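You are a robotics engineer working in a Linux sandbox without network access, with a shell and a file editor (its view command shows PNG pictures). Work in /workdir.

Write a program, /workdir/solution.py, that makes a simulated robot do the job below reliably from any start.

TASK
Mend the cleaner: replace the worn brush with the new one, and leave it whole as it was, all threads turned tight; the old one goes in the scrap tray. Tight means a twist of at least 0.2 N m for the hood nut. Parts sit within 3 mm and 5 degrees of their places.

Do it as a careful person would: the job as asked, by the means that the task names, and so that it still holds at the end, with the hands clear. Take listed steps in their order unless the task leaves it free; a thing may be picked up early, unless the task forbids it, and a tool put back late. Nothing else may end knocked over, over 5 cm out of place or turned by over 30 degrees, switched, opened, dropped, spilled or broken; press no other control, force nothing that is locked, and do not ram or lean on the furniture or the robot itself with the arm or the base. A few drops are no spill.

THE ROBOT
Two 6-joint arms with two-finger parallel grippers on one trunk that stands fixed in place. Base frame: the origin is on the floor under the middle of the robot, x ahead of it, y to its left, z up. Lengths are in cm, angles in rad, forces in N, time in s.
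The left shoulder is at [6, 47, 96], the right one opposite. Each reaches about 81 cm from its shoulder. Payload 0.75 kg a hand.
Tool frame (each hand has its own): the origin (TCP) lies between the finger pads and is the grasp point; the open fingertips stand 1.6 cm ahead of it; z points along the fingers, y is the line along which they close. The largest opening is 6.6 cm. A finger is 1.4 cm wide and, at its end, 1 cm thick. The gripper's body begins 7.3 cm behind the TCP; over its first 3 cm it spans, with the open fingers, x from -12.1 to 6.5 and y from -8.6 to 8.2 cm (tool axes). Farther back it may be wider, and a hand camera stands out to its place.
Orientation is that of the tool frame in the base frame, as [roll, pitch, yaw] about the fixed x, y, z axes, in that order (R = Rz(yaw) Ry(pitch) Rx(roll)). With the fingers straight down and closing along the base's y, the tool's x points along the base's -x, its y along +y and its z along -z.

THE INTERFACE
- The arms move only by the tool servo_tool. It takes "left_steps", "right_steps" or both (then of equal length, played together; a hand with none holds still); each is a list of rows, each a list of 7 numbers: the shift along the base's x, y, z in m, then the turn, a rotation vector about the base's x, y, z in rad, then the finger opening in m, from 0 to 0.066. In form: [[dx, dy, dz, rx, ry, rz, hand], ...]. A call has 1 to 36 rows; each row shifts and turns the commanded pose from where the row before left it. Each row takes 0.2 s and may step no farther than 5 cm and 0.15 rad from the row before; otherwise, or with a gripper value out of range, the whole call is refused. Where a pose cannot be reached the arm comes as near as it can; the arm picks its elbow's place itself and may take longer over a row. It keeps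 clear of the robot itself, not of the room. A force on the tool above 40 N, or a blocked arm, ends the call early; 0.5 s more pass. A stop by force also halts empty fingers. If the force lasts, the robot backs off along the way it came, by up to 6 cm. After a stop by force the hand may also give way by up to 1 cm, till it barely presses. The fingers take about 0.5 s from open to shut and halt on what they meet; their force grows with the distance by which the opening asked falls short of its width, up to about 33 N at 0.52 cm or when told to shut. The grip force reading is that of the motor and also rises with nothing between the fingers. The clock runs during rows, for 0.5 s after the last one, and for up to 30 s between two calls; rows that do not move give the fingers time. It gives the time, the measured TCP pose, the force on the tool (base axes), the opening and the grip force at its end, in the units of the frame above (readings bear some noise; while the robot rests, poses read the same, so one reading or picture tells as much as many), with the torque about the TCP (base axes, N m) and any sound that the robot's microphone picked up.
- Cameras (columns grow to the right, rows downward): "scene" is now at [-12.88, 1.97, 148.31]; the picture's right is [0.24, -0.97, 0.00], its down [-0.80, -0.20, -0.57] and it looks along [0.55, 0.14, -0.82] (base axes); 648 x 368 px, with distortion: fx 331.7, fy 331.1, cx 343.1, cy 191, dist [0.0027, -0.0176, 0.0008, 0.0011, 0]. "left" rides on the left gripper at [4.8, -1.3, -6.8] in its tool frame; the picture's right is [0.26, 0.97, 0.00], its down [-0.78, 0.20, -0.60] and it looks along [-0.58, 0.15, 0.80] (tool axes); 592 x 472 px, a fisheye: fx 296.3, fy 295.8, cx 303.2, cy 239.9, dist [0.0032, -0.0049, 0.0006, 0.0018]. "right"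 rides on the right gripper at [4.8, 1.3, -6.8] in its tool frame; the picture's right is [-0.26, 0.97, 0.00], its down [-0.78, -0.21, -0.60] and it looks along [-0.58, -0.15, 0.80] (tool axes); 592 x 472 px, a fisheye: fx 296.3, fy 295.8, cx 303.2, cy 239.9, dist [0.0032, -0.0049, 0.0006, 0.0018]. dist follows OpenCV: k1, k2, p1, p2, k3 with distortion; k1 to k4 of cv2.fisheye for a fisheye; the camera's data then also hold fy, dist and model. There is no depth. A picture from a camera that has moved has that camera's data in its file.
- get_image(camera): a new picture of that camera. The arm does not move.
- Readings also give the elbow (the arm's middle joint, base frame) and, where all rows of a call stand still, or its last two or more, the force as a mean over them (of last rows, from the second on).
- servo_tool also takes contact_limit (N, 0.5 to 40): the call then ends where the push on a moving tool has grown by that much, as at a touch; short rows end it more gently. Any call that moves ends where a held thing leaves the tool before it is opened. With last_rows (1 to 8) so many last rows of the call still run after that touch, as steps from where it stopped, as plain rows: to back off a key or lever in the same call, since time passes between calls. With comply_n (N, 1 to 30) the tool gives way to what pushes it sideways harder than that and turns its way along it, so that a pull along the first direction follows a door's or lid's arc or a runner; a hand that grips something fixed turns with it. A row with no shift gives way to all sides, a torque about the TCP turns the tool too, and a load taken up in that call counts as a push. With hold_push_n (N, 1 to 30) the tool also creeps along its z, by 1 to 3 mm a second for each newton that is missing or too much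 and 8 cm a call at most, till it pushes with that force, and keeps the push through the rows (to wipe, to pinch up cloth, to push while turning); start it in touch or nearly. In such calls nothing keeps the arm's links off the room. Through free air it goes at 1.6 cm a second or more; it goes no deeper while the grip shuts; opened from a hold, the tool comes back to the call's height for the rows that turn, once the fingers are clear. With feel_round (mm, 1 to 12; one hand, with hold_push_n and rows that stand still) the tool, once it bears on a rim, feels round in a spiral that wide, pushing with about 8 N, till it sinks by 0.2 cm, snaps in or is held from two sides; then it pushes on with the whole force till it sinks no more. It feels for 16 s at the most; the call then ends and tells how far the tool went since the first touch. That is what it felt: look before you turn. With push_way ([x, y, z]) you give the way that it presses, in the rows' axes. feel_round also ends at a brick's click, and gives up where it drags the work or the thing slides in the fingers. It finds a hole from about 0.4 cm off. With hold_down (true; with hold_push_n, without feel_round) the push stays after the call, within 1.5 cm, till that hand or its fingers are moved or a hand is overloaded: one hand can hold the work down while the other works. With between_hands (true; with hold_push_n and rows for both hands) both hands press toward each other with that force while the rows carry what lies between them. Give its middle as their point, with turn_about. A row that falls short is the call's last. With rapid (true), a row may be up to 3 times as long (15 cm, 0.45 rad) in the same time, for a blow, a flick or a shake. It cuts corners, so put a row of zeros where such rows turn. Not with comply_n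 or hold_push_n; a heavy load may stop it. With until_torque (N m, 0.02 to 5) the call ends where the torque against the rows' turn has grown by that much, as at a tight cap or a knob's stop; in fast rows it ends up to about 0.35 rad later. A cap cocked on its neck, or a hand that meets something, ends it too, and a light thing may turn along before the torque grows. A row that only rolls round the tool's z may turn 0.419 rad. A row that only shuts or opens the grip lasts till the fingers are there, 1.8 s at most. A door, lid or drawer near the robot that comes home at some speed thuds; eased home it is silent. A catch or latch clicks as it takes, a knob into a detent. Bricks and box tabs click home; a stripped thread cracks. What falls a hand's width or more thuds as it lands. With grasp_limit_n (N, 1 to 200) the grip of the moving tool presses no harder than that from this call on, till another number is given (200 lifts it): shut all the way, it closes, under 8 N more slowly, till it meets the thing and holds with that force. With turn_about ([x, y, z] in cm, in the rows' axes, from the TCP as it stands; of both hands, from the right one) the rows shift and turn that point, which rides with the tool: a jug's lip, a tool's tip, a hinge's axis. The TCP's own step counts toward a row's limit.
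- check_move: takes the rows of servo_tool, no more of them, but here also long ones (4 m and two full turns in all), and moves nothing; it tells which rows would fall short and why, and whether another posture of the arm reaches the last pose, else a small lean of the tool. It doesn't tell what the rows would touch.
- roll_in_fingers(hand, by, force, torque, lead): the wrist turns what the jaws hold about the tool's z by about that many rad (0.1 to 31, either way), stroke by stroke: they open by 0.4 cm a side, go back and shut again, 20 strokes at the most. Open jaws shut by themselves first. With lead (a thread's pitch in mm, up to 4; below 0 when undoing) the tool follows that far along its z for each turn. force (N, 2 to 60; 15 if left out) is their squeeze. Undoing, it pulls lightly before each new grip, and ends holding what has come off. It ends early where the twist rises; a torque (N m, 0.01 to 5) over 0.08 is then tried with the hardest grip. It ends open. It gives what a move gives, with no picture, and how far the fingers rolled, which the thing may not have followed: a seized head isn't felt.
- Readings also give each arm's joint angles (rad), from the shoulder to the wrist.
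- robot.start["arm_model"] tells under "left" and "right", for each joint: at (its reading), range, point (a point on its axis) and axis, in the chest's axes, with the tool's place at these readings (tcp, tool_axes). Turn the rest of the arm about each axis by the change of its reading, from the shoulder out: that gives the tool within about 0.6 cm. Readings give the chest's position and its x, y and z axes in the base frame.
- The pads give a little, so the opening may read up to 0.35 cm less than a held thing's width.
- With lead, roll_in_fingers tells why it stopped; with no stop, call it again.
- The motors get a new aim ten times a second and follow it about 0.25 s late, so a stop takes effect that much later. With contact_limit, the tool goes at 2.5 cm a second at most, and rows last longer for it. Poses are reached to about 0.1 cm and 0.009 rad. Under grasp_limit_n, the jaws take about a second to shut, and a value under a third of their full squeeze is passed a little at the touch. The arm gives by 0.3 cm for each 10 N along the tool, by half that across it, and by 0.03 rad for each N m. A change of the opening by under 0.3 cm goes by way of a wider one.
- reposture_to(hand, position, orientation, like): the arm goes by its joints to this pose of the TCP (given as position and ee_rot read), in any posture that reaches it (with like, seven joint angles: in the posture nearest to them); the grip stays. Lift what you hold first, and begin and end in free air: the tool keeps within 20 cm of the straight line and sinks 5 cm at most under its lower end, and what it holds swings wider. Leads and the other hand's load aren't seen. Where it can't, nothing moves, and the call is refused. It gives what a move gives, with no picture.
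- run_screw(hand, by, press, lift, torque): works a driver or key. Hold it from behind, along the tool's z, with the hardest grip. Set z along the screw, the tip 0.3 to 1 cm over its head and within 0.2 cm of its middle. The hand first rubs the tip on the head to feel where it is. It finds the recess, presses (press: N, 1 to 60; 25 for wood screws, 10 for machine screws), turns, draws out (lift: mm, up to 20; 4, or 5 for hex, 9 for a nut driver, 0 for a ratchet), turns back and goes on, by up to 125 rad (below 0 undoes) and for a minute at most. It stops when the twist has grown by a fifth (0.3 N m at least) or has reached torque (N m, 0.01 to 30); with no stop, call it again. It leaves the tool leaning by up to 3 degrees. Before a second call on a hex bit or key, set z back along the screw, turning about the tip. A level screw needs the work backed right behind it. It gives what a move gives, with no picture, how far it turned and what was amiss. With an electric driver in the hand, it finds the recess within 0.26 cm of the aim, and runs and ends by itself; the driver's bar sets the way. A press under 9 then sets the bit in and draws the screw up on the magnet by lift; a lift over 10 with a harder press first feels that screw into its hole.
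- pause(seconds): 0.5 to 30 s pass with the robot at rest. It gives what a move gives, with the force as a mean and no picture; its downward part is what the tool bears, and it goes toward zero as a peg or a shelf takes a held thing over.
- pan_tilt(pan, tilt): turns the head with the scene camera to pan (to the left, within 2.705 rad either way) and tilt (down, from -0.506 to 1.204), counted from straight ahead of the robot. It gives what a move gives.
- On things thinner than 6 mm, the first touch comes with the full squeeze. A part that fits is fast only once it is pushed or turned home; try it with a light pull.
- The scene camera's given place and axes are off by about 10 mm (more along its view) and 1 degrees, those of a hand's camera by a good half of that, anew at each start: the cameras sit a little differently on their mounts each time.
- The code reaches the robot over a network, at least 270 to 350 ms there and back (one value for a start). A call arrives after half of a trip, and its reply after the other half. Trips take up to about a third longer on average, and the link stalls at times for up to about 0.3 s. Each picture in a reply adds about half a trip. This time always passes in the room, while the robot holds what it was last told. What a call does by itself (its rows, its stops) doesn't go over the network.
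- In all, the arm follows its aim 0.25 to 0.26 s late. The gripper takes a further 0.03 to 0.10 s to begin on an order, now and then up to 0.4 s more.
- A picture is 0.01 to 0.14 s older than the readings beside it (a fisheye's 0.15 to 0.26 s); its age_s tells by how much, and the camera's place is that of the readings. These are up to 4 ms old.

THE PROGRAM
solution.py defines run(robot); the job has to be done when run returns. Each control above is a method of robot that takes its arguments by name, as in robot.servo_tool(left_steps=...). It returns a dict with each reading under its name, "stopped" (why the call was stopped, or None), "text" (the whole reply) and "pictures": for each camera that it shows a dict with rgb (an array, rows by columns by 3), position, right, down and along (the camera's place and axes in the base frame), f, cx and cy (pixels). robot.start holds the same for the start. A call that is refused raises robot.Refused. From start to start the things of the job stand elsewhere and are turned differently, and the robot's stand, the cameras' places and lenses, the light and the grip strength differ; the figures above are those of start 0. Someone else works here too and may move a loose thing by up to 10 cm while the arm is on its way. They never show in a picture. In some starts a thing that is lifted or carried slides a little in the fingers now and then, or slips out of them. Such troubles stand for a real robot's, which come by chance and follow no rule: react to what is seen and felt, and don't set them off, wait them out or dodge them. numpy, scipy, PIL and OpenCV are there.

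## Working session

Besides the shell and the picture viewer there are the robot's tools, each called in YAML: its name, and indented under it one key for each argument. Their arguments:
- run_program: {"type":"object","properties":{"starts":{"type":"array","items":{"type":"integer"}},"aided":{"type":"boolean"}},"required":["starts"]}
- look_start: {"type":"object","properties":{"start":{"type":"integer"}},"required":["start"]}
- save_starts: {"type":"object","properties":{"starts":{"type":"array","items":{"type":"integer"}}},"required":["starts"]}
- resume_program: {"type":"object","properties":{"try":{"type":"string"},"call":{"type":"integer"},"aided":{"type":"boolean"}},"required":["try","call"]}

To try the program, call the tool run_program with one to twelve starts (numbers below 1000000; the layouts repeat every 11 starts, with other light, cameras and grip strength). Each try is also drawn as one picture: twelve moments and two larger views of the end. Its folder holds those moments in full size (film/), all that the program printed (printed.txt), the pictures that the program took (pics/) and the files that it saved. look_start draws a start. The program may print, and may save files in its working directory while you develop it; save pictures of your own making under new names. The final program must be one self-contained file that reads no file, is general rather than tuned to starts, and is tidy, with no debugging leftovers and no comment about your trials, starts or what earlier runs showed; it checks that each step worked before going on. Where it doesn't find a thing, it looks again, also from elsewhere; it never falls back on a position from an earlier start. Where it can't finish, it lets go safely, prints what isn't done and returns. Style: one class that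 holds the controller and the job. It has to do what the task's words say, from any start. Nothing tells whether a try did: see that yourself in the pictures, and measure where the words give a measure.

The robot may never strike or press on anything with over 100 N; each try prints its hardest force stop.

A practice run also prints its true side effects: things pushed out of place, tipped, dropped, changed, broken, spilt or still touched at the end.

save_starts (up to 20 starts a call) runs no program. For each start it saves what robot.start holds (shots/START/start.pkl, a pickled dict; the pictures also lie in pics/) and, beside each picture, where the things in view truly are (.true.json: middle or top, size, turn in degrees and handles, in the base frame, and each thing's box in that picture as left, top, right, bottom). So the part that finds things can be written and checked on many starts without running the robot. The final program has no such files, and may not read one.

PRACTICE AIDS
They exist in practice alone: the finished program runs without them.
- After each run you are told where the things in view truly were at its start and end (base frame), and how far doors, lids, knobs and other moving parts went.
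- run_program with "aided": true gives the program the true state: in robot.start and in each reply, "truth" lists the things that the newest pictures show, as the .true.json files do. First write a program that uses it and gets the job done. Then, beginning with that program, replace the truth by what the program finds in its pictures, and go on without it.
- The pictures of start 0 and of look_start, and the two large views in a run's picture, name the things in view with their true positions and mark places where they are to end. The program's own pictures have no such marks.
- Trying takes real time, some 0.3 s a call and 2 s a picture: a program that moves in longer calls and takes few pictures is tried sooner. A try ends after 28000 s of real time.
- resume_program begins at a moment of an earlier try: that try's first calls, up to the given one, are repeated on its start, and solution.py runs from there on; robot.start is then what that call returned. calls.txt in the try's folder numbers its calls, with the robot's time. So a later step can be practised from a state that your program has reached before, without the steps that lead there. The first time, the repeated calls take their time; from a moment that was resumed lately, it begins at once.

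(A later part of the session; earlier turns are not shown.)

```bash
cd /workdir; sed -n 940,1320p dev/mender.py
```

```text
                self.glide(frame(UP * 5) @ self.hand)
                return False
        return True

    def scene_view(self):
        """A picture from the head with the arm out of the way. The head's pose is fitted to the cleaner anew."""
        self.travel(ASIDE)
        picture = self.take_picture("scene")
        self.fit_cleaner(picture, spread(1.2, 1.2, 1.2, 0.015, 0.015, 0.015), 3, self.stand @ self.given_pose(picture))
        if picture["match"] > FAIR_MATCH:
            self.head = picture["pose"] @ inv(self.given_pose(picture))
        picture["pose"] = self.head @ self.given_pose(picture)
        return picture

    def map_bench(self, picture):
        """Notes where a picture from the head shows the bench bare. Returns where it shows something unknown."""
        bare = self.seen_at(picture, self.colours(picture)["bench"], BENCH)
        self.free = np.where(np.isnan(bare), self.free, bare > 0.5)
        return np.isfinite(bare) & ~self.free

    def is_foreign(self, points):
        """Which points lie where the bench ends or where something stands that has no part in the job."""
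        return self.foreign[KDTree(BENCH).query(points)[1]]

    def try_at(self, thing, place, pose, picture):
        """Supposes a thing at a pose, fits it to a picture from there and tells the match.

        A fit that sinks into the bench is drawn back towards the camera; one in another thing or on few edges fails.
        """
        self.note(thing, place, pose)
        ray = picture["pose"][:3, 3] - pose[:3, 3]
        reach = np.clip(0.6 * picture["f"] / norm(ray), 3, 14 if place == "astray" else 7)
        match = self.fit(picture, PLAY["fixed"], [thing], reach)[1]
        if place == "astray":
            depth = max(0, -0.15 - apply(thing.pose, corners_of(thing))[:, 2].min())
            thing.pose = frame(ray * depth / max(ray[2], 1)) @ thing.pose
        solids = [placed(other.pieces[0], other.pose) for other in self.things if other is self.base
                  or (other.round and thing.round and other is not thing and other.place not in (None, "hand"))]
        if least_gap([placed(piece, thing.pose) for piece in thing.pieces], solids) < -0.7:
            return 0.0
        if thing.kind == "nut" and thing.fallen and match > FAIR_MATCH and self.wrong_way_up(thing, picture):
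            return 0.0
        shown = len(self.visible_edges(picture, thing, thing.pose, self.screens(picture))[0])
        return match if shown > 15 else min(match, 0.5)

    def wrong_way_up(self, nut, picture):
        """Whether a picture from close by belies a nut's pose: its brass collar shows only if it lies on its head."""
        if picture["model"] != "fisheye" or abs(nut.pose[2, 2]) < 0.7:
            return False
        on_head = nut.pose[2, 2] < 0
        ring = apply(nut.pose, rim(0.5, 0 if on_head else 1.4, 0, 1, 12)[:, :3])
        gold = self.seen_at(picture, self.colours(picture, *self.things)["gold"], ring)
        return (np.nanmean([0, *gold]) > 0.4) != on_head

    def guesses(self, thing, picture, far):
        """Places and poses at which a picture may show a loose thing, the plainest first."""
        place, known = thing.place, thing.pose
        colour = self.colours(picture, thing)[thing.colour]
        if place in LOOSE:
            yield place, known
            for pose in self.search(picture, colour, thing, grid(known[:3, 3], (2.4, 2.4, 0), 0.3),
                                    fanned(thing, frame(-known[:3, 3]) @ known, 0.4))[:1]:
                yield place, pose
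        if not far:
            return
        bench, base = grid(0, (32, 24, 0), 0.4), corners_of(self.base).max(0)
        bench = bench[np.any(np.abs(bench[:, :2]) > base[:2] + [-1.5, 0.8], 1) & ~self.is_foreign(bench)]
        hits = self.search(picture, colour, thing, bench, fanned(thing, upright(yaw=yaw_of(known)), QUARTER))
        for pose in hits[:None if thing.fallen else 2]:
            yield "bench", pose
        if not thing.fallen:
            return
        regions = [(colour, hit, (2.4, 2.4, 0)) for hit in hits]
        if picture["model"] == "fisheye":
            yield "astray", thing.home
            under = [other for other in self.things if other.place in ("fixed", "cleaner") and not other.round]
            colours = self.colours(picture, thing, *under)["any"]
            regions += [(colours, frame(thing.seat * UP), (8, 4, 0))] if thing.round else [
                (colours, frame(height * UP), (3, 4, 0)) for height in (thing.seat, thing.entry)]
        for (image, middle, reach), tilt in product(regions, thing.tilts):
            turn, count = (QUARTER, 3) if thing.round else (0.3, 1)
            attitudes = fanned(thing, upright(yaw=yaw_of(middle)) @ resting(thing, tilt), turn)
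            for pose in self.search(picture, image, thing, grid(middle[:3, 3], reach, 0.3), attitudes)[:count]:
                yield "astray", pose

    def spot(self, thing, picture, far=True, favour=0.2):
        """Seeks a loose thing in a picture, with some favour for where it was last. Tells whether it is seen."""
        place, known, fits = thing.place, thing.pose, []
        for guess in self.guesses(thing, picture, far):
            match = self.try_at(thing, *guess, picture)
            nearby = place in LOOSE and norm(between(known, thing.pose) * [1, 1, 1, 3, 3, 0]) < 2
            if match > (FAIR_MATCH if nearby else GOOD_MATCH):
                fits.append((match + nearby * favour, match, thing.place, thing.pose))
            if match > (CLOSE_MATCH if thing.fallen else SURE_MATCH):
                break
        _, thing.match, *found = max(fits, key=lambda fit: fit[0], default=(0, 0, place, known))
        self.note(thing, *found)
        return bool(fits)

    def find(self, thing):
        """Makes sure of a loose thing's place from right over it. Where it isn't there, looks from elsewhere."""
        if thing.place and self.sight(thing):
            return
        for lookout in ["here", "head", *LOOKOUTS]:
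            if lookout in LOOKOUTS:
                thing.fallen = True
                self.travel(self.rolled(upright(*lookout[:2], CLEANER_TOP + 8) @ DOWN, lookout[2]))
            picture = self.scene_view() if lookout == "head" else self.look()
            for other in self.things:
                if other.place in LOOSE and other is not thing:
                    self.spot(other, picture, far=False)
            if self.spot(thing, picture) and self.sight(thing):
                return
        raise RuntimeError(f"the {thing.kind} wasn't found")

    def sight(self, thing):
        """Goes over a loose thing and looks at it, until it is seen where it was thought to be."""
        for _ in range(3):
            before = thing.pose
            self.travel(self.at_safe_height(frame(top_of(thing) + 7 * UP) @ DOWN))
            seen = self.spot(thing, self.look(), favour=0.03 if thing.fallen else 0.2)
            if not seen or (thing.fallen and thing.match < GOOD_MATCH):
                break
            if norm(between(before, thing.pose)[:3]) < 2:
                return True
        self.note(thing, None, thing.pose)
        return False

    def tell_top(self, hood):
        """Sets the pose of the hood on its side the right way round: seen from aside, only its top shows a hole."""
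        turned = frame(HOOD_HEIGHT * UP, (np.pi, 0, 0))
        if hood.pose[:3, 2] @ (-1, 1, 0) < 0:
            self.note(hood, hood.place, hood.pose @ turned)
        way = hood.pose[:3, 2]
        self.travel(self.at_safe_height(upright(*top_of(hood) + 9 * way, np.arctan2(-way[1], -way[0])) @ DOWN))
        picture = self.look()
        self.confirm(hood, picture)
        spots = apply(hood.pose, [(x, 0, HOOD_HEIGHT) for x in (0, -STUD_X / 2, STUD_X / 2)])
        middle, *beside = self.seen_at(picture, log_colours(picture), spots).mean(1)
        if middle > min(beside) - 0.25:
            self.note(hood, hood.place, hood.pose @ turned)

    # ---- Planning

    def obstacles(self, ignore=None):
        """The pieces of all things but one, where they stand."""
        return [placed(piece, thing.pose) for thing in self.things for piece in thing.pieces
                if thing.place not in (None, "hand") and thing is not ignore]

    def room(self, hand, opening, obstacles):
        """The least distance from the hand to some pieces and to the robot's trunk; 0 where it touches the bench."""
        own = [placed(piece, hand) for piece in HAND + self.fingers(FINGER_BULK, opening)]
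        if min(piece["corners"][:, 2].min() for piece in own) < 0.3:
            return 0.0
        return least_gap(own, [*obstacles, placed(TRUNK, self.stand)])

    def can_take(self, pose):
        """Whether the arm reaches from a little under a pose up to the safe height, with its wrist well bent."""
        goals = (frame(-1.2 * UP) @ pose, self.at_safe_height(pose))
        postures = (self.solve(self.within_reach(goal), self.joints) for goal in goals)
        return all(joints is not None and joints[4] > LEAST_BEND and np.all(np.abs(joints[3::2]) < ROLL_LIMITS)
                   for joints in postures)

    def plainest(self, poses, openings, ignore, axis=UP, skew=0.25, lean=MAX_LEAN):
        """Of some poses of the hand, the one most along an axis that is in reach and clear of all things but one.

        It leans no more than lean, and the reach may add up to skew. None if there is no such pose.
        """
        options, cramped, obstacles = [], [], self.obstacles(ignore)
        for pose, opening in zip(poses, np.broadcast_to(openings, len(poses))):
            reached = self.within_reach(pose)
            forced, slant = np.arccos(np.clip([reached[:3, 2], -axis] @ pose[:3, 2], -1, 1))
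            if forced < skew and -pose[2, 2] > np.cos(lean):
                options.append((5 * forced + slant + 0.05 * norm(between(DOWN, pose)[3:]), pose, reached, opening))
        for _, pose, reached, opening in sorted(options, key=lambda option: option[0]):
            room = self.room(reached, opening, obstacles)
            if room > 0.1 and self.can_take(pose):
                if room > 0.55:
                    return pose
                cramped.append((room, pose))
        return max(cramped, key=lambda option: option[0], default=(0, None))[1]

    @staticmethod
    def grip_pose(thing, yaw=0.0, lean=0.0):
        """The hand's pose in a thing's axes when it holds it."""
        height, depth, _ = hold_of(thing, lean)
        aside = 0.05 if thing.kind == "nut" and abs(lean) < 0.2 else 0.35
        return upright(z=height, yaw=yaw) @ DOWN @ frame(turn=(0, lean, 0)) @ frame((-aside, 0, depth - FINGERTIP))

    @staticmethod
    def turns(thing):
        """The turns about its z that leave a thing's shape as it is."""
        return np.arange(24) * np.pi / 12 if thing.round else (0, np.pi)

    def choose_grip(self, thing, pose):
        """The hand's pose in the axes of a thing at a pose, or None. Takes a tipped part so that it can be set up.

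        The hood may be taken askew or, where it stands close to something, higher up and with the hand tipped away.
        """
        steps = round(10 * thing.grips[-1][0])
        choices = list(product(self.turns(thing), np.arange(-steps, steps + 1) / 10))
        grips = [pose @ grip_axes(thing, pose) @ self.grip_pose(thing, yaw, lean) for yaw, lean in choices]
        if thing is not self.hood:
            openings = [hold_of(thing, lean)[2] + CLEARANCE for _, lean in choices]
            hand = self.plainest(grips, openings, thing, pose[:3, 2])
        elif on_side(thing, pose):
            hand = self.plainest([grip for grip in grips if grip[:3, 1] @ pose[:3, 2] < 0], OPEN, thing)
        elif (hand := self.plainest(grips, OPEN, thing, pose[:3, 2], skew=0.45)) is None:
            hand = self.plainest([grip @ frame(-0.8 * UP, (roll, 0, 0)) for grip in grips for roll in (0, -0.15, 0.15)],
                                 OPEN, thing, pose[:3, 2])
        return None if hand is None else inv(pose) @ hand

    def choose_turn(self, places, tilts=((0, 0),), support=None):
        """A pose for the held part at one of some places, turned as suits the hand, and as upright as the grip allows.

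        A part that has to lie is laid with its top towards the arm, from where it can be taken to be set up.
        """
        thing = self.held
        skew, lean = (0.1, RIGHTING_LEAN) if thing.width == HOOD_HEIGHT else (MAX_LEAN, MAX_LEAN)
        for tilt, spots in zip(tilts, tee(places, len(tilts))):
            for place in spots:
                poses = [place @ upright(yaw=yaw) @ resting(thing, tilt) for yaw in self.turns(thing)]
                hands = [self.hand_for(pose) for pose in poses if abs(pose[2, 2]) > 0.5 or pose[1, 2] > 0.3]
                hand = self.plainest(hands, thing.width + CLEARANCE, support, skew=skew, lean=lean)
                if hand is not None:
                    return hand @ thing.pose
        raise RuntimeError(f"the hand has no room to put the {thing.kind} down")

    def parking_places(self, thing, wanted=None):
        """Bare places, well off a wanted thing, where the hand can put a part down and take it up again.

        Roomy ones come first, near the cleaner and back from the bench's edge; those kept for other parts come last.
        """
        def cost(spot):
            (x, y, _), yaw, (penalty, *_) = spot
            return penalty + np.hypot(x, y - 9) - 6 * yaw + 3 * max(0, 2 - y) + 3 * max(0, y + 6 - edge)

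        def boxes(pieces, extra=0.0):
            return [(piece["corners"].min(0)[:2] - extra, piece["corners"].max(0)[:2] + extra) for piece in pieces]

        size, covered, edge = corners_of(thing).max(0)[:2], BENCH[~self.free, :2], BENCH[self.free, 1].max(initial=0)
        standing = self.obstacles(thing)
        planned = [placed(other.pieces[0], other.parking) for other in self.things
                   if other.parking is not None and other is not thing]
        apart = boxes([placed(wanted.pieces[0], wanted.pose)] if wanted and wanted.place else [], 4.0)
        taken = {False: np.array(apart + boxes(standing)), True: np.array(apart + boxes(standing + planned))}
        for centre, yaw, (_, margin, gap, lean, polite) in sorted(
                product(BENCH[self.free], (0,) if thing.round else (0, -QUARTER), PARKING_GRADES), key=cost):
            half, (low, high) = (size[::-1] if yaw else size) + margin, taken[polite].swapaxes(0, 1)
            if (np.all((low < centre[:2] + half) & (high > centre[:2] - half), 1).any()
                    or np.all(np.abs(covered - centre[:2]) < np.maximum(half, half - margin + 2), 1).sum() > 2):
                continue
            pose = upright(*centre, yaw)
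            hand = self.within_reach(pose @ self.grip_pose(thing))
            obstacles = standing + planned if polite else standing
            if -hand[2, 2] > np.cos(lean) and self.room(hand, thing.width + CLEARANCE, obstacles) > gap:
                yield pose

    def drag_shifts(self, thing):
        """Shifts over the bare bench that take a loose thing to where, lying level, it can be gripped; short first.

        The hood would tip over unless it is pushed along its length.
        """
        obstacles, level, opening = self.obstacles(thing), levelled(thing), thing.width + CLEARANCE
        turns = (0, 6) if thing is self.hood else (3, -3, 2, 4, -2, -4, 0, 6, 1, 5, -1, -5)
        for distance, turn in product(range(2, 17, 2), turns):
            way = upright(yaw=yaw_of(level) + turn * np.pi / 6)[:3, 0]
            path = [placed(thing.pieces[0], frame(step * way) @ thing.pose) for step in range(1, distance + 2)]
            if least_gap(path, obstacles) > -0.2 and not self.is_foreign(path[-1]["corners"]).any():
                end = frame(distance * way) @ level
                grip = self.choose_grip(thing, end)
                if grip is not None and self.room(self.within_reach(end @ grip), opening, obstacles) > 0.55:
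                    yield distance * way

    def plan_drag(self, thing):
        """The fingers' opening, the pose from which they set to a thing, and their shifts: to press and to draw.

        They reach behind it or, where there is no room, press on its top. None if they can do neither.
        """
        def touches(point, way):
            return [upright(*point, np.arctan2(way[1], way[0]) + yaw) @ DOWN @ frame(turn=(0, lean, 0))
                    @ frame((-0.4, 0, -FINGERTIP)) for yaw, lean in product((0, np.pi), (0, -0.3, 0.3, -0.6, 0.6))]

        if thing.place not in LOOSE or thing.pose[2, 3] > 3:
            return None
        top, level, shifts = top_of(thing), levelled(thing), list(islice(self.drag_shifts(thing), 8))
        corners, sides = apply(thing.pose, corners_of(thing)) - top, np.r_[level[:3, :2].T, -level[:3, :2].T]
        for shift, gap in product(shifts, (1.5, 2.3, 3.1)):
            way = unit(shift) if thing.round else sides[np.argmax(sides @ shift)]
            opening = 0.4 * np.ptp(corners @ np.cross(UP, way))
            behind = np.r_[top[:2], 0.2] + ((corners @ way).min() - gap) * way
            touch = self.plainest(touches(behind, way), opening, None, skew=MAX_LEAN)
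            if touch is not None:
                end = self.within_reach(frame(gap * way + shift) @ touch)
                if self.room(end, opening, self.obstacles(thing)) > 0.1:
                    return opening, touch, (gap - 0.8) * way, shift + 0.7 * unit(shift)
        opening, height = 0.4 * np.ptp(corners_of(thing)[:, 0]), apply(level, corners_of(thing))[:, 2].max()
        touch = self.plainest(touches(top, level[:3, 1]), opening, thing, skew=MAX_LEAN)
        if not shifts or touch is None or height > 3.1:
            return None
        return opening, touch, UP * (height - top[2] - 1.3), shifts[0] + 0.7 * unit(shifts[0])

    def can_grip(self, thing):
        return self.choose_grip(thing, thing.pose) is not None

    def can_drag(self, thing):
        return self.plan_drag(thing) is not None

    # ---- Handling

    def hand_for(self, pose):
        return pose @ inv(self.held.pose)

    def close_on(self, thing, force):
        """Shuts the fingers on a thing and tells how it sits between them."""
        for _ in range(2):
            self.set_fingers(0, force)
            if self.is_holding(thing):
                break
        else:
            if self.reading["left_finger_gap"] < 1:
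                self.note(thing, None, thing.pose)
                thing.fallen = True
            raise RuntimeError(f"the fingers missed the {thing.kind}")
        axes = grip_axes(thing, thing.pose)
        pose = inv(self.hand) @ thing.pose @ axes
        if thing.round:
            pose = pose @ upright(yaw=np.arctan2(-pose[1, 0], pose[1, 1]))
        return moved(pose, [0, -pose[1, 3], 0, *np.cross(pose[:3, 1], [0, np.sign(pose[1, 1]), 0])]) @ inv(axes)

    def let_go(self, thing, place, pose):
        """Eases the push, opens the fingers and notes where the part now is."""
        self.send([self.joints] * 2)
        self.open_for(thing)
        self.note(thing, place, pose)

    def pick(self, thing):
        """Takes up a part from the cleaner or from where it lies."""
        for _ in range(TRIES):
            self.open_for(thing)
            if thing.place != "cleaner":
                self.find(thing)
            if on_side(thing, thing.pose):
                self.tell_top(thing)
            grip = self.choose_grip(thing, thing.pose)
            if grip is not None:
                break
            self.make_room(thing)
        else:
            raise RuntimeError(f"the hand has no room at the {thing.kind}")
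        lean = np.arctan2(norm(grip[:2, 2]), -grip[2, 2])
        thing.width = HOOD_HEIGHT if on_side(thing, thing.pose) else hold_of(thing, lean)[2].round(2)
        self.open_for(thing)
        hand = thing.pose @ grip
        depth, back = top_of(thing)[2] - apply(hand, FINGERTIP * UP)[2], unit(UP - hand[2, 1] * hand[:3, 1])
        self.travel(frame(back * (depth + 1.2)) @ hand)
        picture = self.look()
        if thing.place in LOOSE:
            self.confirm(thing, picture)
        had_fallen, thing.fallen = thing.fallen, True
        self.settle(frame(back * (depth + 0.6)) @ thing.pose @ grip, 0.25, 0.4)
        self.settle(thing.pose @ grip, 0.15, 0.2)
        self.note(thing, "hand", self.close_on(thing, GENTLE_GRIP))
        self.rise()
        self.look()
        askew = self.reading["left_finger_gap"] > thing.width + WIDTH_ERROR
        if askew or (had_fallen and thing.match < (FAIR_MATCH + GOOD_MATCH) / 2):
            self.park(thing)
            thing.fallen = True
            raise RuntimeError(f"the {thing.kind} didn't look right in the fingers")

    def make_room(self, thing):
        """Moves a parked part that keeps the hand from a thing or bars its way out. Else draws it into the open."""
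        for way_out in (self.can_grip, self.can_drag):
            if way_out(thing):
                break
            for other in (*self.nuts, self.bridge, self.guard, self.new_brush, self.hood):
                if other.place == "bench" and other is not thing and self.can_grip(other):
                    other.place = None
                    helps = way_out(thing) and list(islice(self.parking_places(other, thing), 1))
                    other.place = "bench"
```

```bash
cd /workdir; sed -n 1320,1670p dev/mender.py
```

```text
                    other.place = "bench"
                    if helps:
                        self.pick(other)
                        self.park(other, thing)
                        return
        self.drag(thing)

    def drag(self, thing):
        """Draws a loose thing out of a cramped or far place, or off what it leans on, with the fingertips."""
        plan = self.plan_drag(thing)
        if plan is None:
            raise RuntimeError(f"the hand has no room at the {thing.kind}")
        opening, touch, press, shift = plan
        over = UP * (top_of(thing)[2] - apply(touch, FINGERTIP * UP)[2])
        self.set_fingers(opening)
        self.travel(frame(over + 2 * UP) @ touch)
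        self.confirm(thing, self.look())
        self.settle(frame(over + 0.8 * UP) @ touch, 0.2, 0.4)
        for goal in (np.zeros(3), press, press + shift, shift + over + 2 * UP):
            self.glide(frame(goal) @ touch, pace=0.5, free=False)
        self.note(thing, "astray", frame(shift) @ levelled(thing))
        thing.fallen = True

    def confirm(self, thing, picture):
        """Makes sure that a loose thing is still where it was last seen."""
        before = thing.pose
        if not self.spot(thing, picture) or norm(between(before, thing.pose) * [1, 1, 1, 3, 3, 0]) > 1:
            raise RuntimeError(f"the {thing.kind} has moved")

    def put_down(self, places, support=None):
        """Puts the held part down at one of some places on the bench or on a support. The fingertips may land first.

        The hood that is held by its top and its foot is set on an edge, and tips upright as the fingers draw out.
        """
        thing, lift = self.held, frame(0.7 * UP)
        tilts = thing.tilts if thing.round else either_way((0.4, 0), (QUARTER, 0))
        pose = inv(lift) @ self.choose_turn((lift @ place for place in places), tilts, support)
        self.travel(frame(UP * 3.5) @ self.hand_for(pose))
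        picture = self.look()
        if support:
            self.confirm(support, picture)
        hand = self.hand_for(pose)
        tips = apply(hand, [(x, 0, FINGERTIP) for x in (-0.1, 0.9)])[:, 2].min()
        self.glide(frame(-UP * min(0.4, tips + 0.3)) @ hand, pace=0.6, free=False)
        self.let_go(thing, "bench", frame(between(pose, self.world_pose(thing))[:3] * [1, 1, 0]) @ pose)
        if thing.width == HOOD_HEIGHT:
            self.glide(self.hand @ frame(-4.5 * UP), pace=0.5, free=False)
        self.rise()

    def lay_aside(self, thing, wanted=None):
        """Puts the held part down where the bench is bare now."""
        picture = self.take_picture("scene")
        for other in (self.tray, self.new_brush):
            if other.place == "bench":
                self.spot(other, picture)
        self.map_bench(picture)
        self.put_down(islice(self.parking_places(thing, wanted), 0, 200, 5))
        thing.parking, thing.fallen = None, thing.pose[2, 2] < 0.95

    def park(self, thing, wanted=None):
        """Stands the held part on the bench. A tipped one may have to be laid down and taken anew."""
        for _ in range(TRIES):
            self.lay_aside(thing, wanted)
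            if thing.fallen:
                self.find(thing)
            else:
                self.spot(thing, self.look())
            if thing.pose[2, 2] > 0.9:
                return
            self.pick(thing)
        raise RuntimeError(f"the {thing.kind} couldn't be stood up")

    def straighten_grip(self, lean):
        """Parks the held part and takes it anew if the hand leans on it by more than an angle."""
        thing = self.held
        if -thing.pose[2, 2] < np.cos(lean):
            self.park(thing)
            self.pick(thing)

    def scrap(self, thing):
        """Puts the held part in the tray, and looks that it is there."""
        self.straighten_grip(0.6)
        self.find(self.tray)
        self.put_down([self.tray.pose @ frame(0.4 * UP)], self.tray)
        picture = self.look()
        for loose in (self.tray, thing):
            self.spot(loose, picture)
        if np.abs(apply(inv(self.tray.pose), top_of(thing))[:2]).max() > 3.5:
            raise RuntimeError(f"the {thing.kind} isn't in the tray")

    def misfit(self, pose):
        """How far the held part's holes are from where a pose would have them: aside and in height."""
        holes = holes_of(self.held)
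        errors = apply(self.world_pose(self.held), holes) - apply(pose, holes)
        return norm(errors[:, :2], axis=1).max(), errors[:, 2].mean()

    def align(self, pose, aside, height):
        """Brings the held part to a pose, by looking and correcting."""
        for _ in range(8):
            self.look()
            errors = self.misfit(pose)
            if errors[0] < aside and abs(errors[1]) < height:
                return
            self.glide(self.hand_for(pose))

    def lower_to(self, pose):
        """Moves the held part straight down to a pose, as far as it goes, and tells how much is left."""
        self.glide(self.hand_for(pose), pace=0.5, free=False)
        return self.misfit(pose)[1]

    def fit_on(self, thing):
        """Slides the held part down its pins to its seat."""
        self.straighten_grip(0.6)
        home = self.choose_turn([thing.home]) if thing.round else thing.home

        def at(height):
            return frame(UP * (height - thing.seat)) @ home

        self.travel(self.at_safe_height(self.hand_for(home)))
        self.set_fingers(0, FIRM_GRIP)
        if thing.kind == "hood":
            self.align(at(STUD_TOP + 1), 0.25, 0.6)
            self.glide(self.hand_for(at(thing.entry + 1.2)), pace=1.0, free=False)
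        for _ in range(2 * TRIES):
            self.align(at(thing.entry + 0.5), 0.07, 0.25)
            if self.lower_to(at(thing.entry - 1.0)) < 0.45:
                break
            self.glide(self.hand_for(at(thing.entry + 0.5)), free=False)
        else:
            raise RuntimeError(f"the {thing.kind} didn't go on its pins")
        self.lower_to(at(thing.seat - 0.5))
        self.look()
        if self.misfit(home)[1] > 0.3:
            raise RuntimeError(f"the {thing.kind} didn't go down to its seat")
        self.let_go(thing, "cleaner", thing.home)
        self.rise()

    # ---- Nuts

    def rolled(self, pose, angle):
        """The pose, turned about the tool's z until the wrist's roll is at an angle."""
        reached = self.within_reach(pose)
        return self.kinematics(np.r_[self.joints_for(reached)[:5], angle])[0]

    def grip_nut(self, nut, angle):
        """Takes hold of a nut on its stud with the wrist's roll at an angle."""
        grip = nut.home @ self.grip_pose(nut)
        self.open_for(nut)
        self.travel(self.at_safe_height(self.rolled(grip, angle)))
        self.look()
        self.settle(self.rolled(grip, angle), 0.14, 0.25)
        return self.close_on(nut, FIRM_GRIP)

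    def comes_off(self, nut, grip):
        """Pulls lightly on the gripped nut, then eases the pull. One that follows, at once or late, is in the hand."""
        start, jacobian = self.kinematics(self.joints)
        pull = PULL * GIVE * jacobian[2]
        rising = self.joints + np.outer([0, 0.3, 0.7, 1, 1], pull) + np.sign(pull) * self.drive[2]
        for commands in (rising, [self.joints] * 2):
            self.send(commands)
            if self.hand[2, 3] - start[2, 3] > 0.45 and self.is_holding(nut):
                self.note(nut, "hand", grip)
                return True
        return False

    @staticmethod
    def advance(nut, angle):
        """Notes that a nut has gone along its thread by a turn of some angle."""
        height = np.clip(nut.home[2, 3] + PITCH * angle / (2 * np.pi), nut.seat, nut.seat + THREAD)
        nut.home = upright(nut.home[0, 3], 0, height)

    def unscrew(self, nut):
        for _ in range(STROKES):
            grip = self.grip_nut(nut, -ROLL_SPAN)
            if not self.roll(ROLL_SPAN):
                raise RuntimeError(self.reading["stopped"])
            self.advance(nut, 2 * ROLL_SPAN)
            if nut.home[2, 3] > nut.seat + THREAD - PITCH and self.comes_off(nut, grip):
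                self.rise()
                self.look()
                return
            self.let_go(nut, "cleaner", nut.home)
        raise RuntimeError("a nut didn't come off")

    def start_thread(self, nut):
        """Sets the held nut on its stud and turns it until a light pull no longer lifts it."""
        self.straighten_grip(0.15)
        self.advance(nut, np.inf)
        for _ in range(TRIES):
            top = nut.home @ upright(yaw=yaw_of(self.rolled(nut.home @ self.grip_pose(nut), ROLL_SPAN) @ nut.pose))
            self.travel(self.at_safe_height(self.hand_for(top)))
            self.set_fingers(0, FIRM_GRIP)
            self.align(frame(UP * 0.65) @ top, 0.07, 0.25)
            self.lower_to(frame(UP * -0.8) @ top)
            grip = nut.pose
            self.note(nut, "cleaner", nut.home)
            self.roll(-ROLL_SPAN, 0.25)
            if not self.comes_off(nut, grip):
                self.advance(nut, -2 * ROLL_SPAN)
                self.let_go(nut, "cleaner", nut.home)
                return
        raise RuntimeError("a nut didn't take its thread")

    def twist(self):
        """The torque (N m) with which the wrist turns the held nut down."""
        return -np.dot(self.reading["left_moment"], self.forward(self.joints)[0][:3, 2])

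    def turn_tight(self):
        """Turns the gripped nut on in small steps for as long as it resists. Tells whether it has come tight."""
        twists = [0.0] * 6
        for step in range(12):
            if self.command[5] < -ROLL_SPAN - 0.3 or (step > 3 and max(twists[-3:]) < SEATED_TORQUE):
                return False
            self.roll(self.command[5] - 0.04)
            twists.append(self.twist())
            if np.mean(twists[-2:]) > FULL_TORQUE:
                return True
        return np.mean(twists[-6:]) > TIGHT_TORQUE

    def tighten(self, nut):
        """Runs a nut down its thread, stroke by stroke. Tells whether it has come tight, and not short of its seat."""
        for _ in range(STROKES if nut.place == "cleaner" else 0):
            self.grip_nut(nut, ROLL_SPAN)
            tight, stride = False, 0.2 if nut.home[2, 3] < nut.seat + 1.2 * PITCH else 2 * np.pi
            while not tight and self.command[5] > -ROLL_SPAN + 0.01:
                free = self.roll(max(self.command[5] - stride, -ROLL_SPAN), 0.2, until_torque=JAM_TORQUE)
                if not self.is_holding(nut):
                    raise RuntimeError("the fingers slid off a nut")
                tight = (not free or self.twist() > SEATED_TORQUE) and self.turn_tight()
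            seated = tight and nut.home[2, 3] < nut.seat + 3 * PITCH
            self.advance(nut, -np.inf if seated else -2 * ROLL_SPAN)
            self.let_go(nut, "cleaner", nut.home)
            if tight:
                self.rise()
                return seated
        return False

    def screw_on(self, nut):
        """Starts a nut and tightens it. One that jams or only spins is taken off and started again."""
        self.bring(nut, self.start_thread)
        if not self.persist(self.tighten, nut):
            raise RuntimeError("a nut didn't come tight on its seat")

    # ---- The job

    def persist(self, step, *arguments):
        """Does a step; after a mishap, begins it again."""
        for attempt in range(TRIES):
            try:
                if attempt:
                    self.recover()
                return step(*arguments)
            except Exception as mishap:
                if attempt == TRIES - 1:
                    raise RuntimeError(mishap) from mishap
                print(f"Trying again: {mishap}.")

    def recover(self):
        """Frees the hand after a mishap, and takes it up with what it still holds."""
        if self.held and not self.is_holding():
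            self.note(self.held, None, self.world_pose(self.held))
        if not self.held:
            self.send([self.joints] * 2)
            self.set_fingers(self.opening or self.reading["left_finger_gap"] + CLEARANCE)
        with suppress(RuntimeError, self.robot.Refused):
            self.rise()
            if self.joints[4] > LEAST_BEND / 2:
                return
        self.stand_by("left")

    def bring(self, thing, action):
        """Takes a part, unless it is in the hand, and does something with it."""
        if self.held and self.held is not thing:
            self.park(self.held, thing)
        if thing.kind == "nut" and thing.place == "cleaner":
            self.unscrew(thing)
        elif thing is not self.held:
            self.pick(thing)
        action(thing)

    def prepare(self):
        """Finds the cleaner, the tray and the new brush, and plans where the parts can wait."""
        for side in ("right", "left"):
            self.stand_by(side)
        self.calibrate_camera()
        self.find_cleaner()
        picture = self.scene_view()
        for thing in (self.tray, self.new_brush):
            if not self.spot(thing, picture):
                self.find(thing)
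        self.foreign = self.map_bench(picture)
        for thing in (self.hood, self.guard, self.bridge, *self.nuts):
            thing.parking = next(self.parking_places(thing), None)

    def tell_worn_brush(self):
        """Finds the one of the two uncovered brushes that has lost its golden colour."""
        for x, y, yaw in ((0, 6, -1.6), (0, -1, 1.6), (3, 4, -0.8)):
            self.travel(upright(x, y, CLEANER_TOP + 5, yaw) @ DOWN)
            picture = self.look()
            gold = self.colours(picture, self.base, *self.brushes)["gold"]
            ring = rim(1.1, 2.97, 0, 1, 36)[:, :3]
            shares = [np.nanmean([0, *self.seen_at(picture, gold, apply(brush.home, ring))]) for brush in self.brushes]
            if max(shares) > 0.4 and min(shares) < 0.5 * max(shares):
                self.worn_brush = self.brushes[np.argmin(shares)]
                vars(self.worn_brush).update(PARTS["worn brush"], kind="worn brush")
                self.new_brush.home = self.worn_brush.home
                return
        raise RuntimeError("the worn brush couldn't be told from the good one")

    def inspect(self):
        """Looks over the finished cleaner, from the head and, in doubt, from the hand."""
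        if self.scene_view()["match"] < GOOD_MATCH:
            self.travel(upright(-3, -1, CLEANER_TOP + 6, 1.2) @ DOWN)
            if self.look()["match"] < GOOD_MATCH:
                raise RuntimeError("the cleaner doesn't look whole")

    def withdraw(self):
        """Puts down what the hand still holds, and takes the arm away."""
        if self.held:
            self.lay_aside(self.held)
        self.stand_by("left")

    def steps(self):
        covers = (self.guard, self.hood, self.bridge)
        return [("find the cleaner, the new brush and the tray", self.prepare),
                *((f"take off the {part.kind}", self.bring, part, self.park) for part in (*self.nuts, *covers)),
                ("tell the worn brush from the good one", self.tell_worn_brush),
                ("put the worn brush in the tray", lambda: self.bring(self.worn_brush, self.scrap)),
                *((f"fit the {part.kind}", self.bring, part, self.fit_on) for part in (self.new_brush, *covers[::-1])),
                *(("screw a nut on tight", self.screw_on, nut) for nut in self.nuts),
                ("check the cleaner", self.inspect)]

    def mend(self):
        """Does the job. Where a step fails for good, leaves things safe and tells what isn't done."""
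        steps = self.steps()
        try:
            while steps:
                self.persist(*steps[0][1:])
                steps.pop(0)
            print("The cleaner is mended.")
        except RuntimeError as mishap:
            print(f"Stopped: {mishap}. Not done: {'; '.join(step[0] for step in steps)}.")
        try:
            self.persist(self.recover)
            self.persist(self.withdraw)
        except RuntimeError as mishap:
            print(f"The hand isn't clear: {mishap}.")


def run(robot):
    Mender(robot).mend()
```

```bash
cd /workdir; cat dev/x_hood.py; cat dev/dbg.py; cat dev/ed.py; cat dev/build.sh; cat dev/sl
```

```text
from dbg import *
from x_tip import knock
def attempt(m,name,f,*a):
    n=m.robot.calls; m.say('== scenario',name)
    try: m.persist(f,*a); m.say('SCEN ok',name,m.robot.calls-n); print('scen ok',name,m.robot.calls-n); return True
    except RuntimeError as e: m.say('SCEN FAIL',name,e); print('scen FAIL',name,e); m.persist(m.recover)
def hang(m,y):
    h=m.hood; m.persist(m.pick,h); m.travel(m.at_safe_height(m.hand_for(h.home))); m.align(upright(0,0,13),.25,.6)
    m.glide(m.hand_for(upright(0,0,9)),free=False); m.align(upright(0,y,8),.15,.3)
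    m.set_fingers(OPEN); m.note(h,None,m.world_pose(h)); m.rise()
def go(m):
    steps=m.steps()
    for s in steps[:4]: m.persist(*s[1:])
    h=m.hood
    for what in CFG['trials']:
        if what=='knock':
            if h.place=='cleaner': m.persist(m.bring,h,m.park)
            knock(m); m.note(h,None,h.pose); h.fallen=True
        else: hang(m,what)
        if not attempt(m,what,m.bring,h,m.park): break
    m.persist(m.withdraw)
import os
os.environ.setdefault('OMP_NUM_THREADS','1')
import sys, json, pickle, time, traceback, functools, warnings
from mender import *
import mender
np.set_printoptions(precision=2, suppress=True, linewidth=220)
CFG=json.load(open('/workdir/dev/cfg.json')) if os.path.exists('/workdir/dev/cfg.json') else {}
class Proxy:
    def __init__(s,r): s._r=r; s.calls=0; s.start=r.start; s.Refused=r.Refused; s.truth={}; s.on=None
    def __getattr__(s,n):
        f=getattr(s._r,n)
        def g(*a,**k):
            s.calls+=1; out=f(*a,**k)
            if s.on: s.on(n,k,out)
            return out
        return g
def xyz(p,inv_ok=False): return np.r_[p[:3,3],np.degrees(np.arctan2(p[1,0],p[0,0]) if abs(p[2,2])>.5 else np.arctan2(p[1,2],p[0,2])),np.degrees(np.arccos(min(1,abs(p[2,2]))) if p[2,2]>-.9 or not inv_ok else np.arccos(p[2,2].clip(-1,1)))]
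def overlay(m,pic,name):
    im=cv2.resize((255*(pic['rgb'][...,::-1]/255.)**0.8).astype(np.uint8),None,fx=1.5,fy=1.5,interpolation=cv2.INTER_CUBIC)
    sc=m.screens(pic)
    for t in m.things:
        if not t.place: continue
        P=m.world_pose(t,pic); pts=m.visible_edges(pic,t,P,sc)[0]
        if not len(pts): continue
        for u in project(pic,apply(inv(pic['pose'])@P,pts)):
            q=(u+.5)*1.5-.5; cv2.circle(im,(int(q[0]*16),int(q[1]*16)),14,{'hand':(255,0,255),'bench':(0,255,255),'astray':(0,128,255)}.get(t.place,(0,255,0)),-1,cv2.LINE_AA,4)
    cv2.imwrite(name,im,[cv2.IMWRITE_JPEG_QUALITY,80])
class Dbg(Mender):
    depth=0; lastpic=None; step=0
    def __init__(s,robot):
        s.logf=open('log.txt','w'); os.makedirs('ov',exist_ok=True); p=Proxy(robot); p.on=s.on_call; s.seen={}
        if CFG.get('resume') and '/ov/' in CFG['resume']:
            import off; m,pic=off.load(CFG['resume']); s.__dict__.update(m.__dict__); p.calls=pic['n']; s.robot=p; s.reading=robot.start if 't' in robot.start else s.reading
        elif CFG.get('resume'):
            d=pickle.load(open(CFG['resume'],'rb')); p.calls=d.pop('calls'); p.start=d.pop('start'); s.__dict__.update(d); s.robot=p
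            for t in s.things: vars(t).update(PARTS[t.kind])
        else: super().__init__(p)
    def say(s,*a): print(f"[{s.robot.calls:4d} {s.reading['t']:6.1f}]"+'  '*s.depth,*a,file=s.logf,flush=True)
    def on_call(s,n,k,out):
        snd=[l for l in out.get('text','').split('\n') if any(w in l.lower() for w in('sound','thud','click','crack','heard'))]
        if out.get('stopped') or snd: s.say('!!',n,out.get('stopped'),snd)
        if CFG.get('truth'):
            seen={}
            for t in out.get('truth') or []:
                if 'centre' not in t or t['name'] in('leaflet','hold-down bar'): continue
                c=np.array(t['centre'],float); nm=t['name']
                if nm=='brush hood' and not hasattr(s,'W'): s.W=inv(upright(*np.round(c[:2],1),74,np.pi/4))
                if hasattr(s,'W'): seen.setdefault(nm,[]).append((*np.round(apply(s.W,c),2).tolist(),round((t['yaw']+135+180)%360-180,1),t.get('tilt')))
            for nm,v in seen.items():
                if s.seen.get(nm)!=v and 'solar' not in nm and not(s.held and s.held.kind.split()[-1] in nm and not CFG.get('truth')>1): s.say('   TRUE',nm,v)
                s.seen[nm]=v
    def state(s): return {k:v for k,v in s.__dict__.items() if k not in('robot','logf','lastpic','depth')}
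    def ckpt(s):
        d=s.state(); d['calls']=s.robot.calls; d['start']={k:v for k,v in s.robot.start.items() if k!='pictures'}; pickle.dump(d,open(f'ck{s.step:02d}_{s.robot.calls}.pkl','wb')); s.say('== step',s.step)
    def take_picture(s,camera='left'):
        pic=super().take_picture(camera); pic['n']=s.robot.calls
        if CFG.get('pkl',1):
            d=s.state(); d['pic']={k:v for k,v in pic.items() if k not in('tone','rgb')}; d['png']=cv2.imencode('.png',pic['rgb'])[1]
            d['things']=[{k:v for k,v in vars(t).items() if k!='pieces'} for t in s.things]; d['held']=[t is s.held for t in s.things]
            for k in('base','hood','guard','bridge','nuts','brushes','new_brush','tray','worn_brush'): d.pop(k)
            pickle.dump(d,open(f"ov/{pic['n']:04d}.pkl",'wb'))
        return pic
    def look(s,*a,**k):
        h=s.hand; pic=super().look(*a,**k); d=between(h,s.hand)
        s.say('look m=%.2f'%pic['match'],'hand',xyz(s.hand),'corr',d[:3],'%.1fdeg'%np.degrees(norm(d[3:])),*(['held m=%.2f'%s.held.match,s.held.pose[:3,3],np.degrees(between(DOWN,s.held.pose)[3:]) if not s.held.round else np.degrees(s.held.pose[:2,2]),'at',xyz(s.world_pose(s.held))] if s.held else []))
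        overlay(s,pic,f"ov/{pic['n']:04d}.jpg"); return pic
    def spot(s,thing,pic,*a,**k):
        r=super().spot(thing,pic,*a,**k); s.say('spot',thing.kind,r,thing.place,'m=%.2f'%getattr(thing,'match',0),xyz(thing.pose,True)); overlay(s,pic,f"ov/{pic['n']:04d}.jpg"); return r
    def try_at(s,thing,place,pose,pic):
        r=super().try_at(thing,place,pose,pic)
        if r>.6 and thing.fallen or r<.75 and not thing.fallen: s.say('try',thing.kind,place,'m=%.2f'%r,xyz(thing.pose))
        return r
    def fit_cleaner(s,pic,*a,**k):
        r=super().fit_cleaner(pic,*a,**k)
        if k or pic['model']!='fisheye': s.say('fitc m=%.2f'%pic['match'],pic['pose'][:3,3]); overlay(s,pic,f"ov/{pic['n']:04d}.jpg")
        return r
    def search(s,*a,**k):
        t=time.process_time(); r=super().search(*a,**k); s.say('search',len(r),xyz(r[0]) if r else None,'%.1fs'%(time.process_time()-t)); return r
    def follow(s,path,free=True):
        try: super().follow(path,free)
        finally:
            G=s.kinematics(path[-1])[0]; s.say('move' if free else 'push',len(path),xyz(G),'err',between(G,s.hand)[:3],'dq',1e3*(s.joints-path[-1]),'F',np.array(s.reading['left_force']),'gap',s.reading['left_finger_gap'])
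    def roll(s,angle,*a,**k):
        r=super().roll(angle,*a,**k); s.say('roll',angle,k,'->%.3f'%s.joints[5],xyz(s.hand),'twist %.2f'%s.twist(),'gap',s.reading['left_finger_gap']); return r
    def set_fingers(s,o,*k):
        super().set_fingers(o,*k); s.say('fingers',o,k,s.reading['left_finger_gap'],s.reading['left_finger_force'],xyz(s.hand))
    def comes_off(s,nut,grip):
        z=s.hand[2,3]; r=super().comes_off(nut,grip); s.say('pull',r,'rise %.2f'%(s.hand[2,3]-z),'F',s.reading['left_force']); return r
    drop_at=None; carried=0
    def note(s,thing,place,pose):
        if place=='hand' and s.held is None and CFG.get('drop'):
            if not hasattr(s,'rng'): s.rng=np.random.default_rng(int(abs(s.robot.start['left_position'][0]*1e4+s.mount[0,3]*1e6))+CFG.get('seed',0))
            p=CFG['drop'].get(thing.kind,CFG['drop'].get('all',0))
            s.drop_at=s.rng.uniform(*CFG.get('span',(1,40))) if s.rng.random()<p and getattr(thing,'dropped_in',None)!=s.step else None; s.carried=0
        if place=='hand' and s.held is None and CFG.get('fling'):
            if not hasattr(s,'rng'): s.rng=np.random.default_rng(int(abs(s.robot.start['left_position'][0]*1e4+s.mount[0,3]*1e6))+CFG.get('seed',0))
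            s.fling=s.rng.random()<CFG['fling'].get(thing.kind,CFG['fling'].get('all',0)) and getattr(thing,'dropped_in',None)!=s.step and not (thing.kind=='nut' and s.step>11 and thing.place=='cleaner')
        super().note(thing,place,pose)
    fling=False
    def rise(s):
        super().rise()
        if s.held and s.fling:
            s.fling=False; t=s.held; t.dropped_in=s.step; h=s.hand; a=s.rng.uniform(0,2*np.pi); d=s.rng.uniform(0,CFG.get('kick',3))
            tilt=s.rng.normal(0,.1,2)*(t.kind!='hood' or .4)
            try: s.glide(moved(h,np.r_[d*np.cos(a),d*np.sin(a),0,tilt,0]),free=False)
            except RuntimeError: pass
            s.say('DROP',t.kind,'after %.1f'%d,'at',xyz(s.world_pose(t)))
            s.set_fingers(t.width+1); s.set_fingers(0); s.held=None; s.glide(h,free=False); s.held=t
            raise RuntimeError(f'the {t.kind} left the fingers')
    def send(s,commands,**k):
        if s.held and s.drop_at is not None:
            p=s.forward(s.command)[0][:3,3]
            for i,c in enumerate(commands):
                q=s.forward(c)[0][:3,3]; s.carried+=norm(q-p)*(i>0); p=q
                if s.carried>s.drop_at and 0<i<len(commands)-3:
                    s.drop_at=None; rows=[]; s.held.dropped_in=s.step
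                    for j,s.command in enumerate(commands[max(0,0):i+3]):
                        aim=s.aim_for(s.command); st,s.aim=between(s.aim,aim),aim
                        rows.append([*(st[:3]/100).tolist(),*st[3:].tolist(),min(6.6,s.held.width+.5)/100 if j>=i else 0.])
                    for f in range(0,len(rows),36): s.reading=s.robot.servo_tool(left_steps=rows[f:f+36])
                    s.say('DROP',s.held.kind,'after %.1f'%s.carried,'at',xyz(s.kinematics(commands[i])[0]@s.held.pose)); s.set_fingers(0); return False
        return super().send(commands,**k)
    def steps(s):
        def wrap(i,f):
            def g(*a):
                if s.began!=i: s.began=s.step=i; s.ckpt()
                return f(*a)
            return g
        s.began=-1
        return [(d,wrap(i,f),*a) for i,(d,f,*a) in enumerate(super().steps())][s.step:CFG.get('until',99)]
    def withdraw(s):
        s.say('== withdraw'); super().withdraw()
def traced(name):
    def g(s,*a,**k):
        s.say('>',name,*[x.kind for x in a if hasattr(x,'kind')]); s.depth+=1
        try: r=getattr(super(Dbg,s),name)(*a,**k)
        finally: s.depth-=1
        if name=='calibrate_camera': s.say('mount',s.mount[:3,3],cv2.Rodrigues(s.mount[:3,:3])[0].ravel().round(4).tolist())
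        if name.startswith('sight'): s.say('stand',r,xyz(inv(s.stand)))
        if name=='tell_worn_brush': s.say('worn',xyz(s.worn_brush.home))
        return r
    setattr(Dbg,name,g)
for n in 'tell_top make_room drag park calibrate_camera sight_cleaner_from_head sight_cleaner_from_hand scene_view find plan_parking pick put_down scrap align fit_on unscrew start_thread tell_worn_brush tighten turn_tight'.split():
    if hasattr(Mender,n): traced(n)
def run(robot):
    t=time.time(); m=Dbg(robot)
    def shout(x): m.say('MISHAP' if x.startswith('Try') else 'SAYS',x); print(x[:150])
    mender.print=shout
    try:
        if CFG.get('exp'):
            import importlib; importlib.import_module(CFG['exp']).go(m)
        else: m.mend()
    except Exception as e:
        m.say(traceback.format_exc()); print('FAILED at step',m.step,repr(e))
    print('calls',m.robot.calls,'t',m.reading['t'],'real %.0f'%(time.time()-t),'cpu %.0f'%time.process_time())
import re
class Ed:
    def __init__(s,f='/workdir/dev/body.py'): s.f=f; s.t=open(f).read()
    def rep(s,a,b):
        assert s.t.count(a)==1,(s.t.count(a),a); s.t=s.t.replace(a,b)
    def meth(s,name,new):
        m=re.search(r'(    @staticmethod\n|    @property\n)?    def %s\(.*?(?=\n    (?:def |@|# ----)|\n\n\ndef |\Z)'%name,s.t,re.S); assert m,name
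        s.t=s.t[:m.start()]+(new.strip('\n')+'\n' if new else '')+s.t[m.end()+(0 if new else 1):]
    def save(s): open(s.f,'w').write(s.t)
#!/bin/bash
cd /workdir && cat dev/geo.py dev/body.py > dev/mender.py && python3 -m pyflakes dev/mender.py 2>/dev/null || python3 -c "import sys; sys.path.insert(0,'/workdir/dev'); import mender"
#!/bin/bash
# sl run from_call to_call
awk -v a=$2 -v b=$3 '{n=substr($0,2,4)+0} /^\[/ && n>=a && n<=b' /workdir/runs/$1/log.txt | grep -v "solar\|^  " | sed 's/dq \[[^]]*\]//; s/  */ /g; s/\[ /[/g' | cut -c1-${4:-200}
```

```bash
cd /workdir; echo '{"truth":2,"exp":"x_hood","trials":[-0.9,"knock",0.9]}' > dev/cfg.json; bash dev/build.sh; cat solution.py
```

```text
import sys
sys.path.insert(0, '/workdir/dev')
from dbg import run
```

run_program:
  starts: [8,5,10]
  aided: true

```text
start 8: the program ran to its end; ended at 871 s after 293 calls; force stops 0; side effects: none; picture: runs/055_start8/film.png
truly, at the start (base frame, cm): new brush middle [38.0, 9.5, 76.3], turned -131.0 degrees; brush hood middle [52.0, 11.7, 81.3], turned -135.0 degrees; splash guard middle [52.0, 11.7, 84.8], turned -135.0 degrees; hood nut middle [55.9, 15.6, 85.9], turned -135.0 degrees; hood nut middle [48.0, 7.7, 85.9], turned -135.0 degrees; scrap top [52.9, -0.6, 74.4], turned 110.0 degrees; scrap tray middle [52.9, -0.6, 75.2], turned 110.0 degrees
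truly, at the end (base frame, cm): new brush middle [38.0, 9.5, 76.3], turned -131.0 degrees; brush hood middle [52.7, 11.4, 82.7], turned -135.0 degrees; splash guard middle [58.5, 30.6, 74.4], turned -135.0 degrees; hood nut middle [37.2, 2.3, 74.7], turned -71.0 degrees; hood nut middle [60.6, 24.2, 74.7], turned -73.0 degrees; scrap top [52.9, -0.6, 74.4], turned 110.0 degrees
Trying again: stopped in row 6 (left hand): the held thing left the tool; the commanded pose is now the measured one.
Trying again: the hood left the fingers.
Trying again: stopped in row 6 (left hand): the held thing left the tool; the commanded pose is now the measured one.
Trying again: the hood left the fingers.
scen FAIL -0.9 stopped in row 6 (left hand): the held thing left the tool; the commanded pose is now the measured one
Trying again: the hood left the fingers.
calls 293 t 870.6 real 974 cpu 259

start 5: the program ran to its end; ended at 966 s after 359 calls; force stops 0; side effects: none; picture: runs/055_start5/film.png
truly, at the start (base frame, cm): new brush middle [54.9, 27.6, 76.3], turned 62.0 degrees; brush hood middle [52.0, 11.7, 81.3], turned -135.0 degrees; splash guard middle [52.0, 11.7, 84.8], turned -135.0 degrees; hood nut middle [55.9, 15.6, 85.9], turned -135.0 degrees; hood nut middle [48.0, 7.7, 85.9], turned -135.0 degrees; scrap top [34.3, 3.9, 74.4], turned -135.0 degrees; scrap tray middle [34.3, 3.9, 75.2], turned -135.0 degrees
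truly, at the end (base frame, cm): fitted brush middle [53.2, 12.9, 80.7], turned -134.0 degrees; new brush middle [54.9, 27.6, 76.3], turned 62.0 degrees; bearing bridge middle [51.9, 11.7, 83.7], turned -135.0 degrees; brush hood middle [45.9, 17.9, 77.0], turned -135.0 degrees; splash guard middle [53.6, 34.2, 74.4], turned -135.0 degrees; hood nut middle [61.6, 43.5, 74.7], turned -26.0 degrees; hood nut middle [61.1, 32.6, 74.7], turned -72.0 degrees; worn brush middle [50.8, 10.5, 80.7], turned -135.0 degrees; scrap top [34.3, 3.9, 74.4], turned -135.0 degrees; scrap tray middle [34.3, 3.9, 75.2], turned -135.0 degrees
Trying again: the hood didn't look right in the fingers.
scen ok -0.9 44
scen ok knock 28
scen ok 0.9 21
calls 359 t 965.7 real 1058 cpu 193

start 10: the program ran to its end; ended at 896 s after 305 calls; force stops 0; side effects: none; picture: runs/055_start10/film.png
truly, at the start (base frame, cm): new brush middle [56.3, 38.2, 76.3], turned 62.0 degrees; brush hood middle [55.5, 15.2, 81.3], turned -135.0 degrees; splash guard middle [55.5, 15.2, 84.8], turned -135.0 degrees; hood nut middle [59.5, 19.2, 85.9], turned -135.0 degrees; hood nut middle [51.5, 11.2, 85.9], turned -135.0 degrees; scrap top [44.3, 6.0, 74.6], turned -162.0 degrees; scrap tray middle [44.3, 6.0, 75.5], turned -162.0 degrees; leaflet middle [74.1, -4.8, 87.3], turned -144.0 degrees
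truly, at the end (base frame, cm): fitted brush middle [56.7, 16.5, 80.7], turned -143.0 degrees; new brush middle [56.3, 38.2, 76.3], turned 62.0 degrees; bearing bridge middle [55.6, 15.2, 83.7], turned -135.0 degrees; brush hood middle [56.2, 30.1, 77.8], turned -9.0 degrees; splash guard middle [35.2, 12.9, 74.4], turned -135.0 degrees; hood nut middle [63.4, 42.5, 74.7], turned 26.0 degrees; hood nut middle [54.2, 33.5, 74.9], turned -69.0 degrees; worn brush middle [54.3, 14.0, 80.7], turned -135.0 degrees; scrap top [44.3, 6.0, 74.6], turned -162.0 degrees
Trying again: the hood left the fingers.
Trying again: the arm fell short of its place.
Trying again: the arm fell short of its place.
Trying again: the arm fell short of its place.
scen FAIL -0.9 stopped in row 18 (left hand): the held thing left the tool; the commanded pose is now the measured one
Trying again: the hood left the fingers.
calls 305 t 896.0 real 974 cpu 208
```

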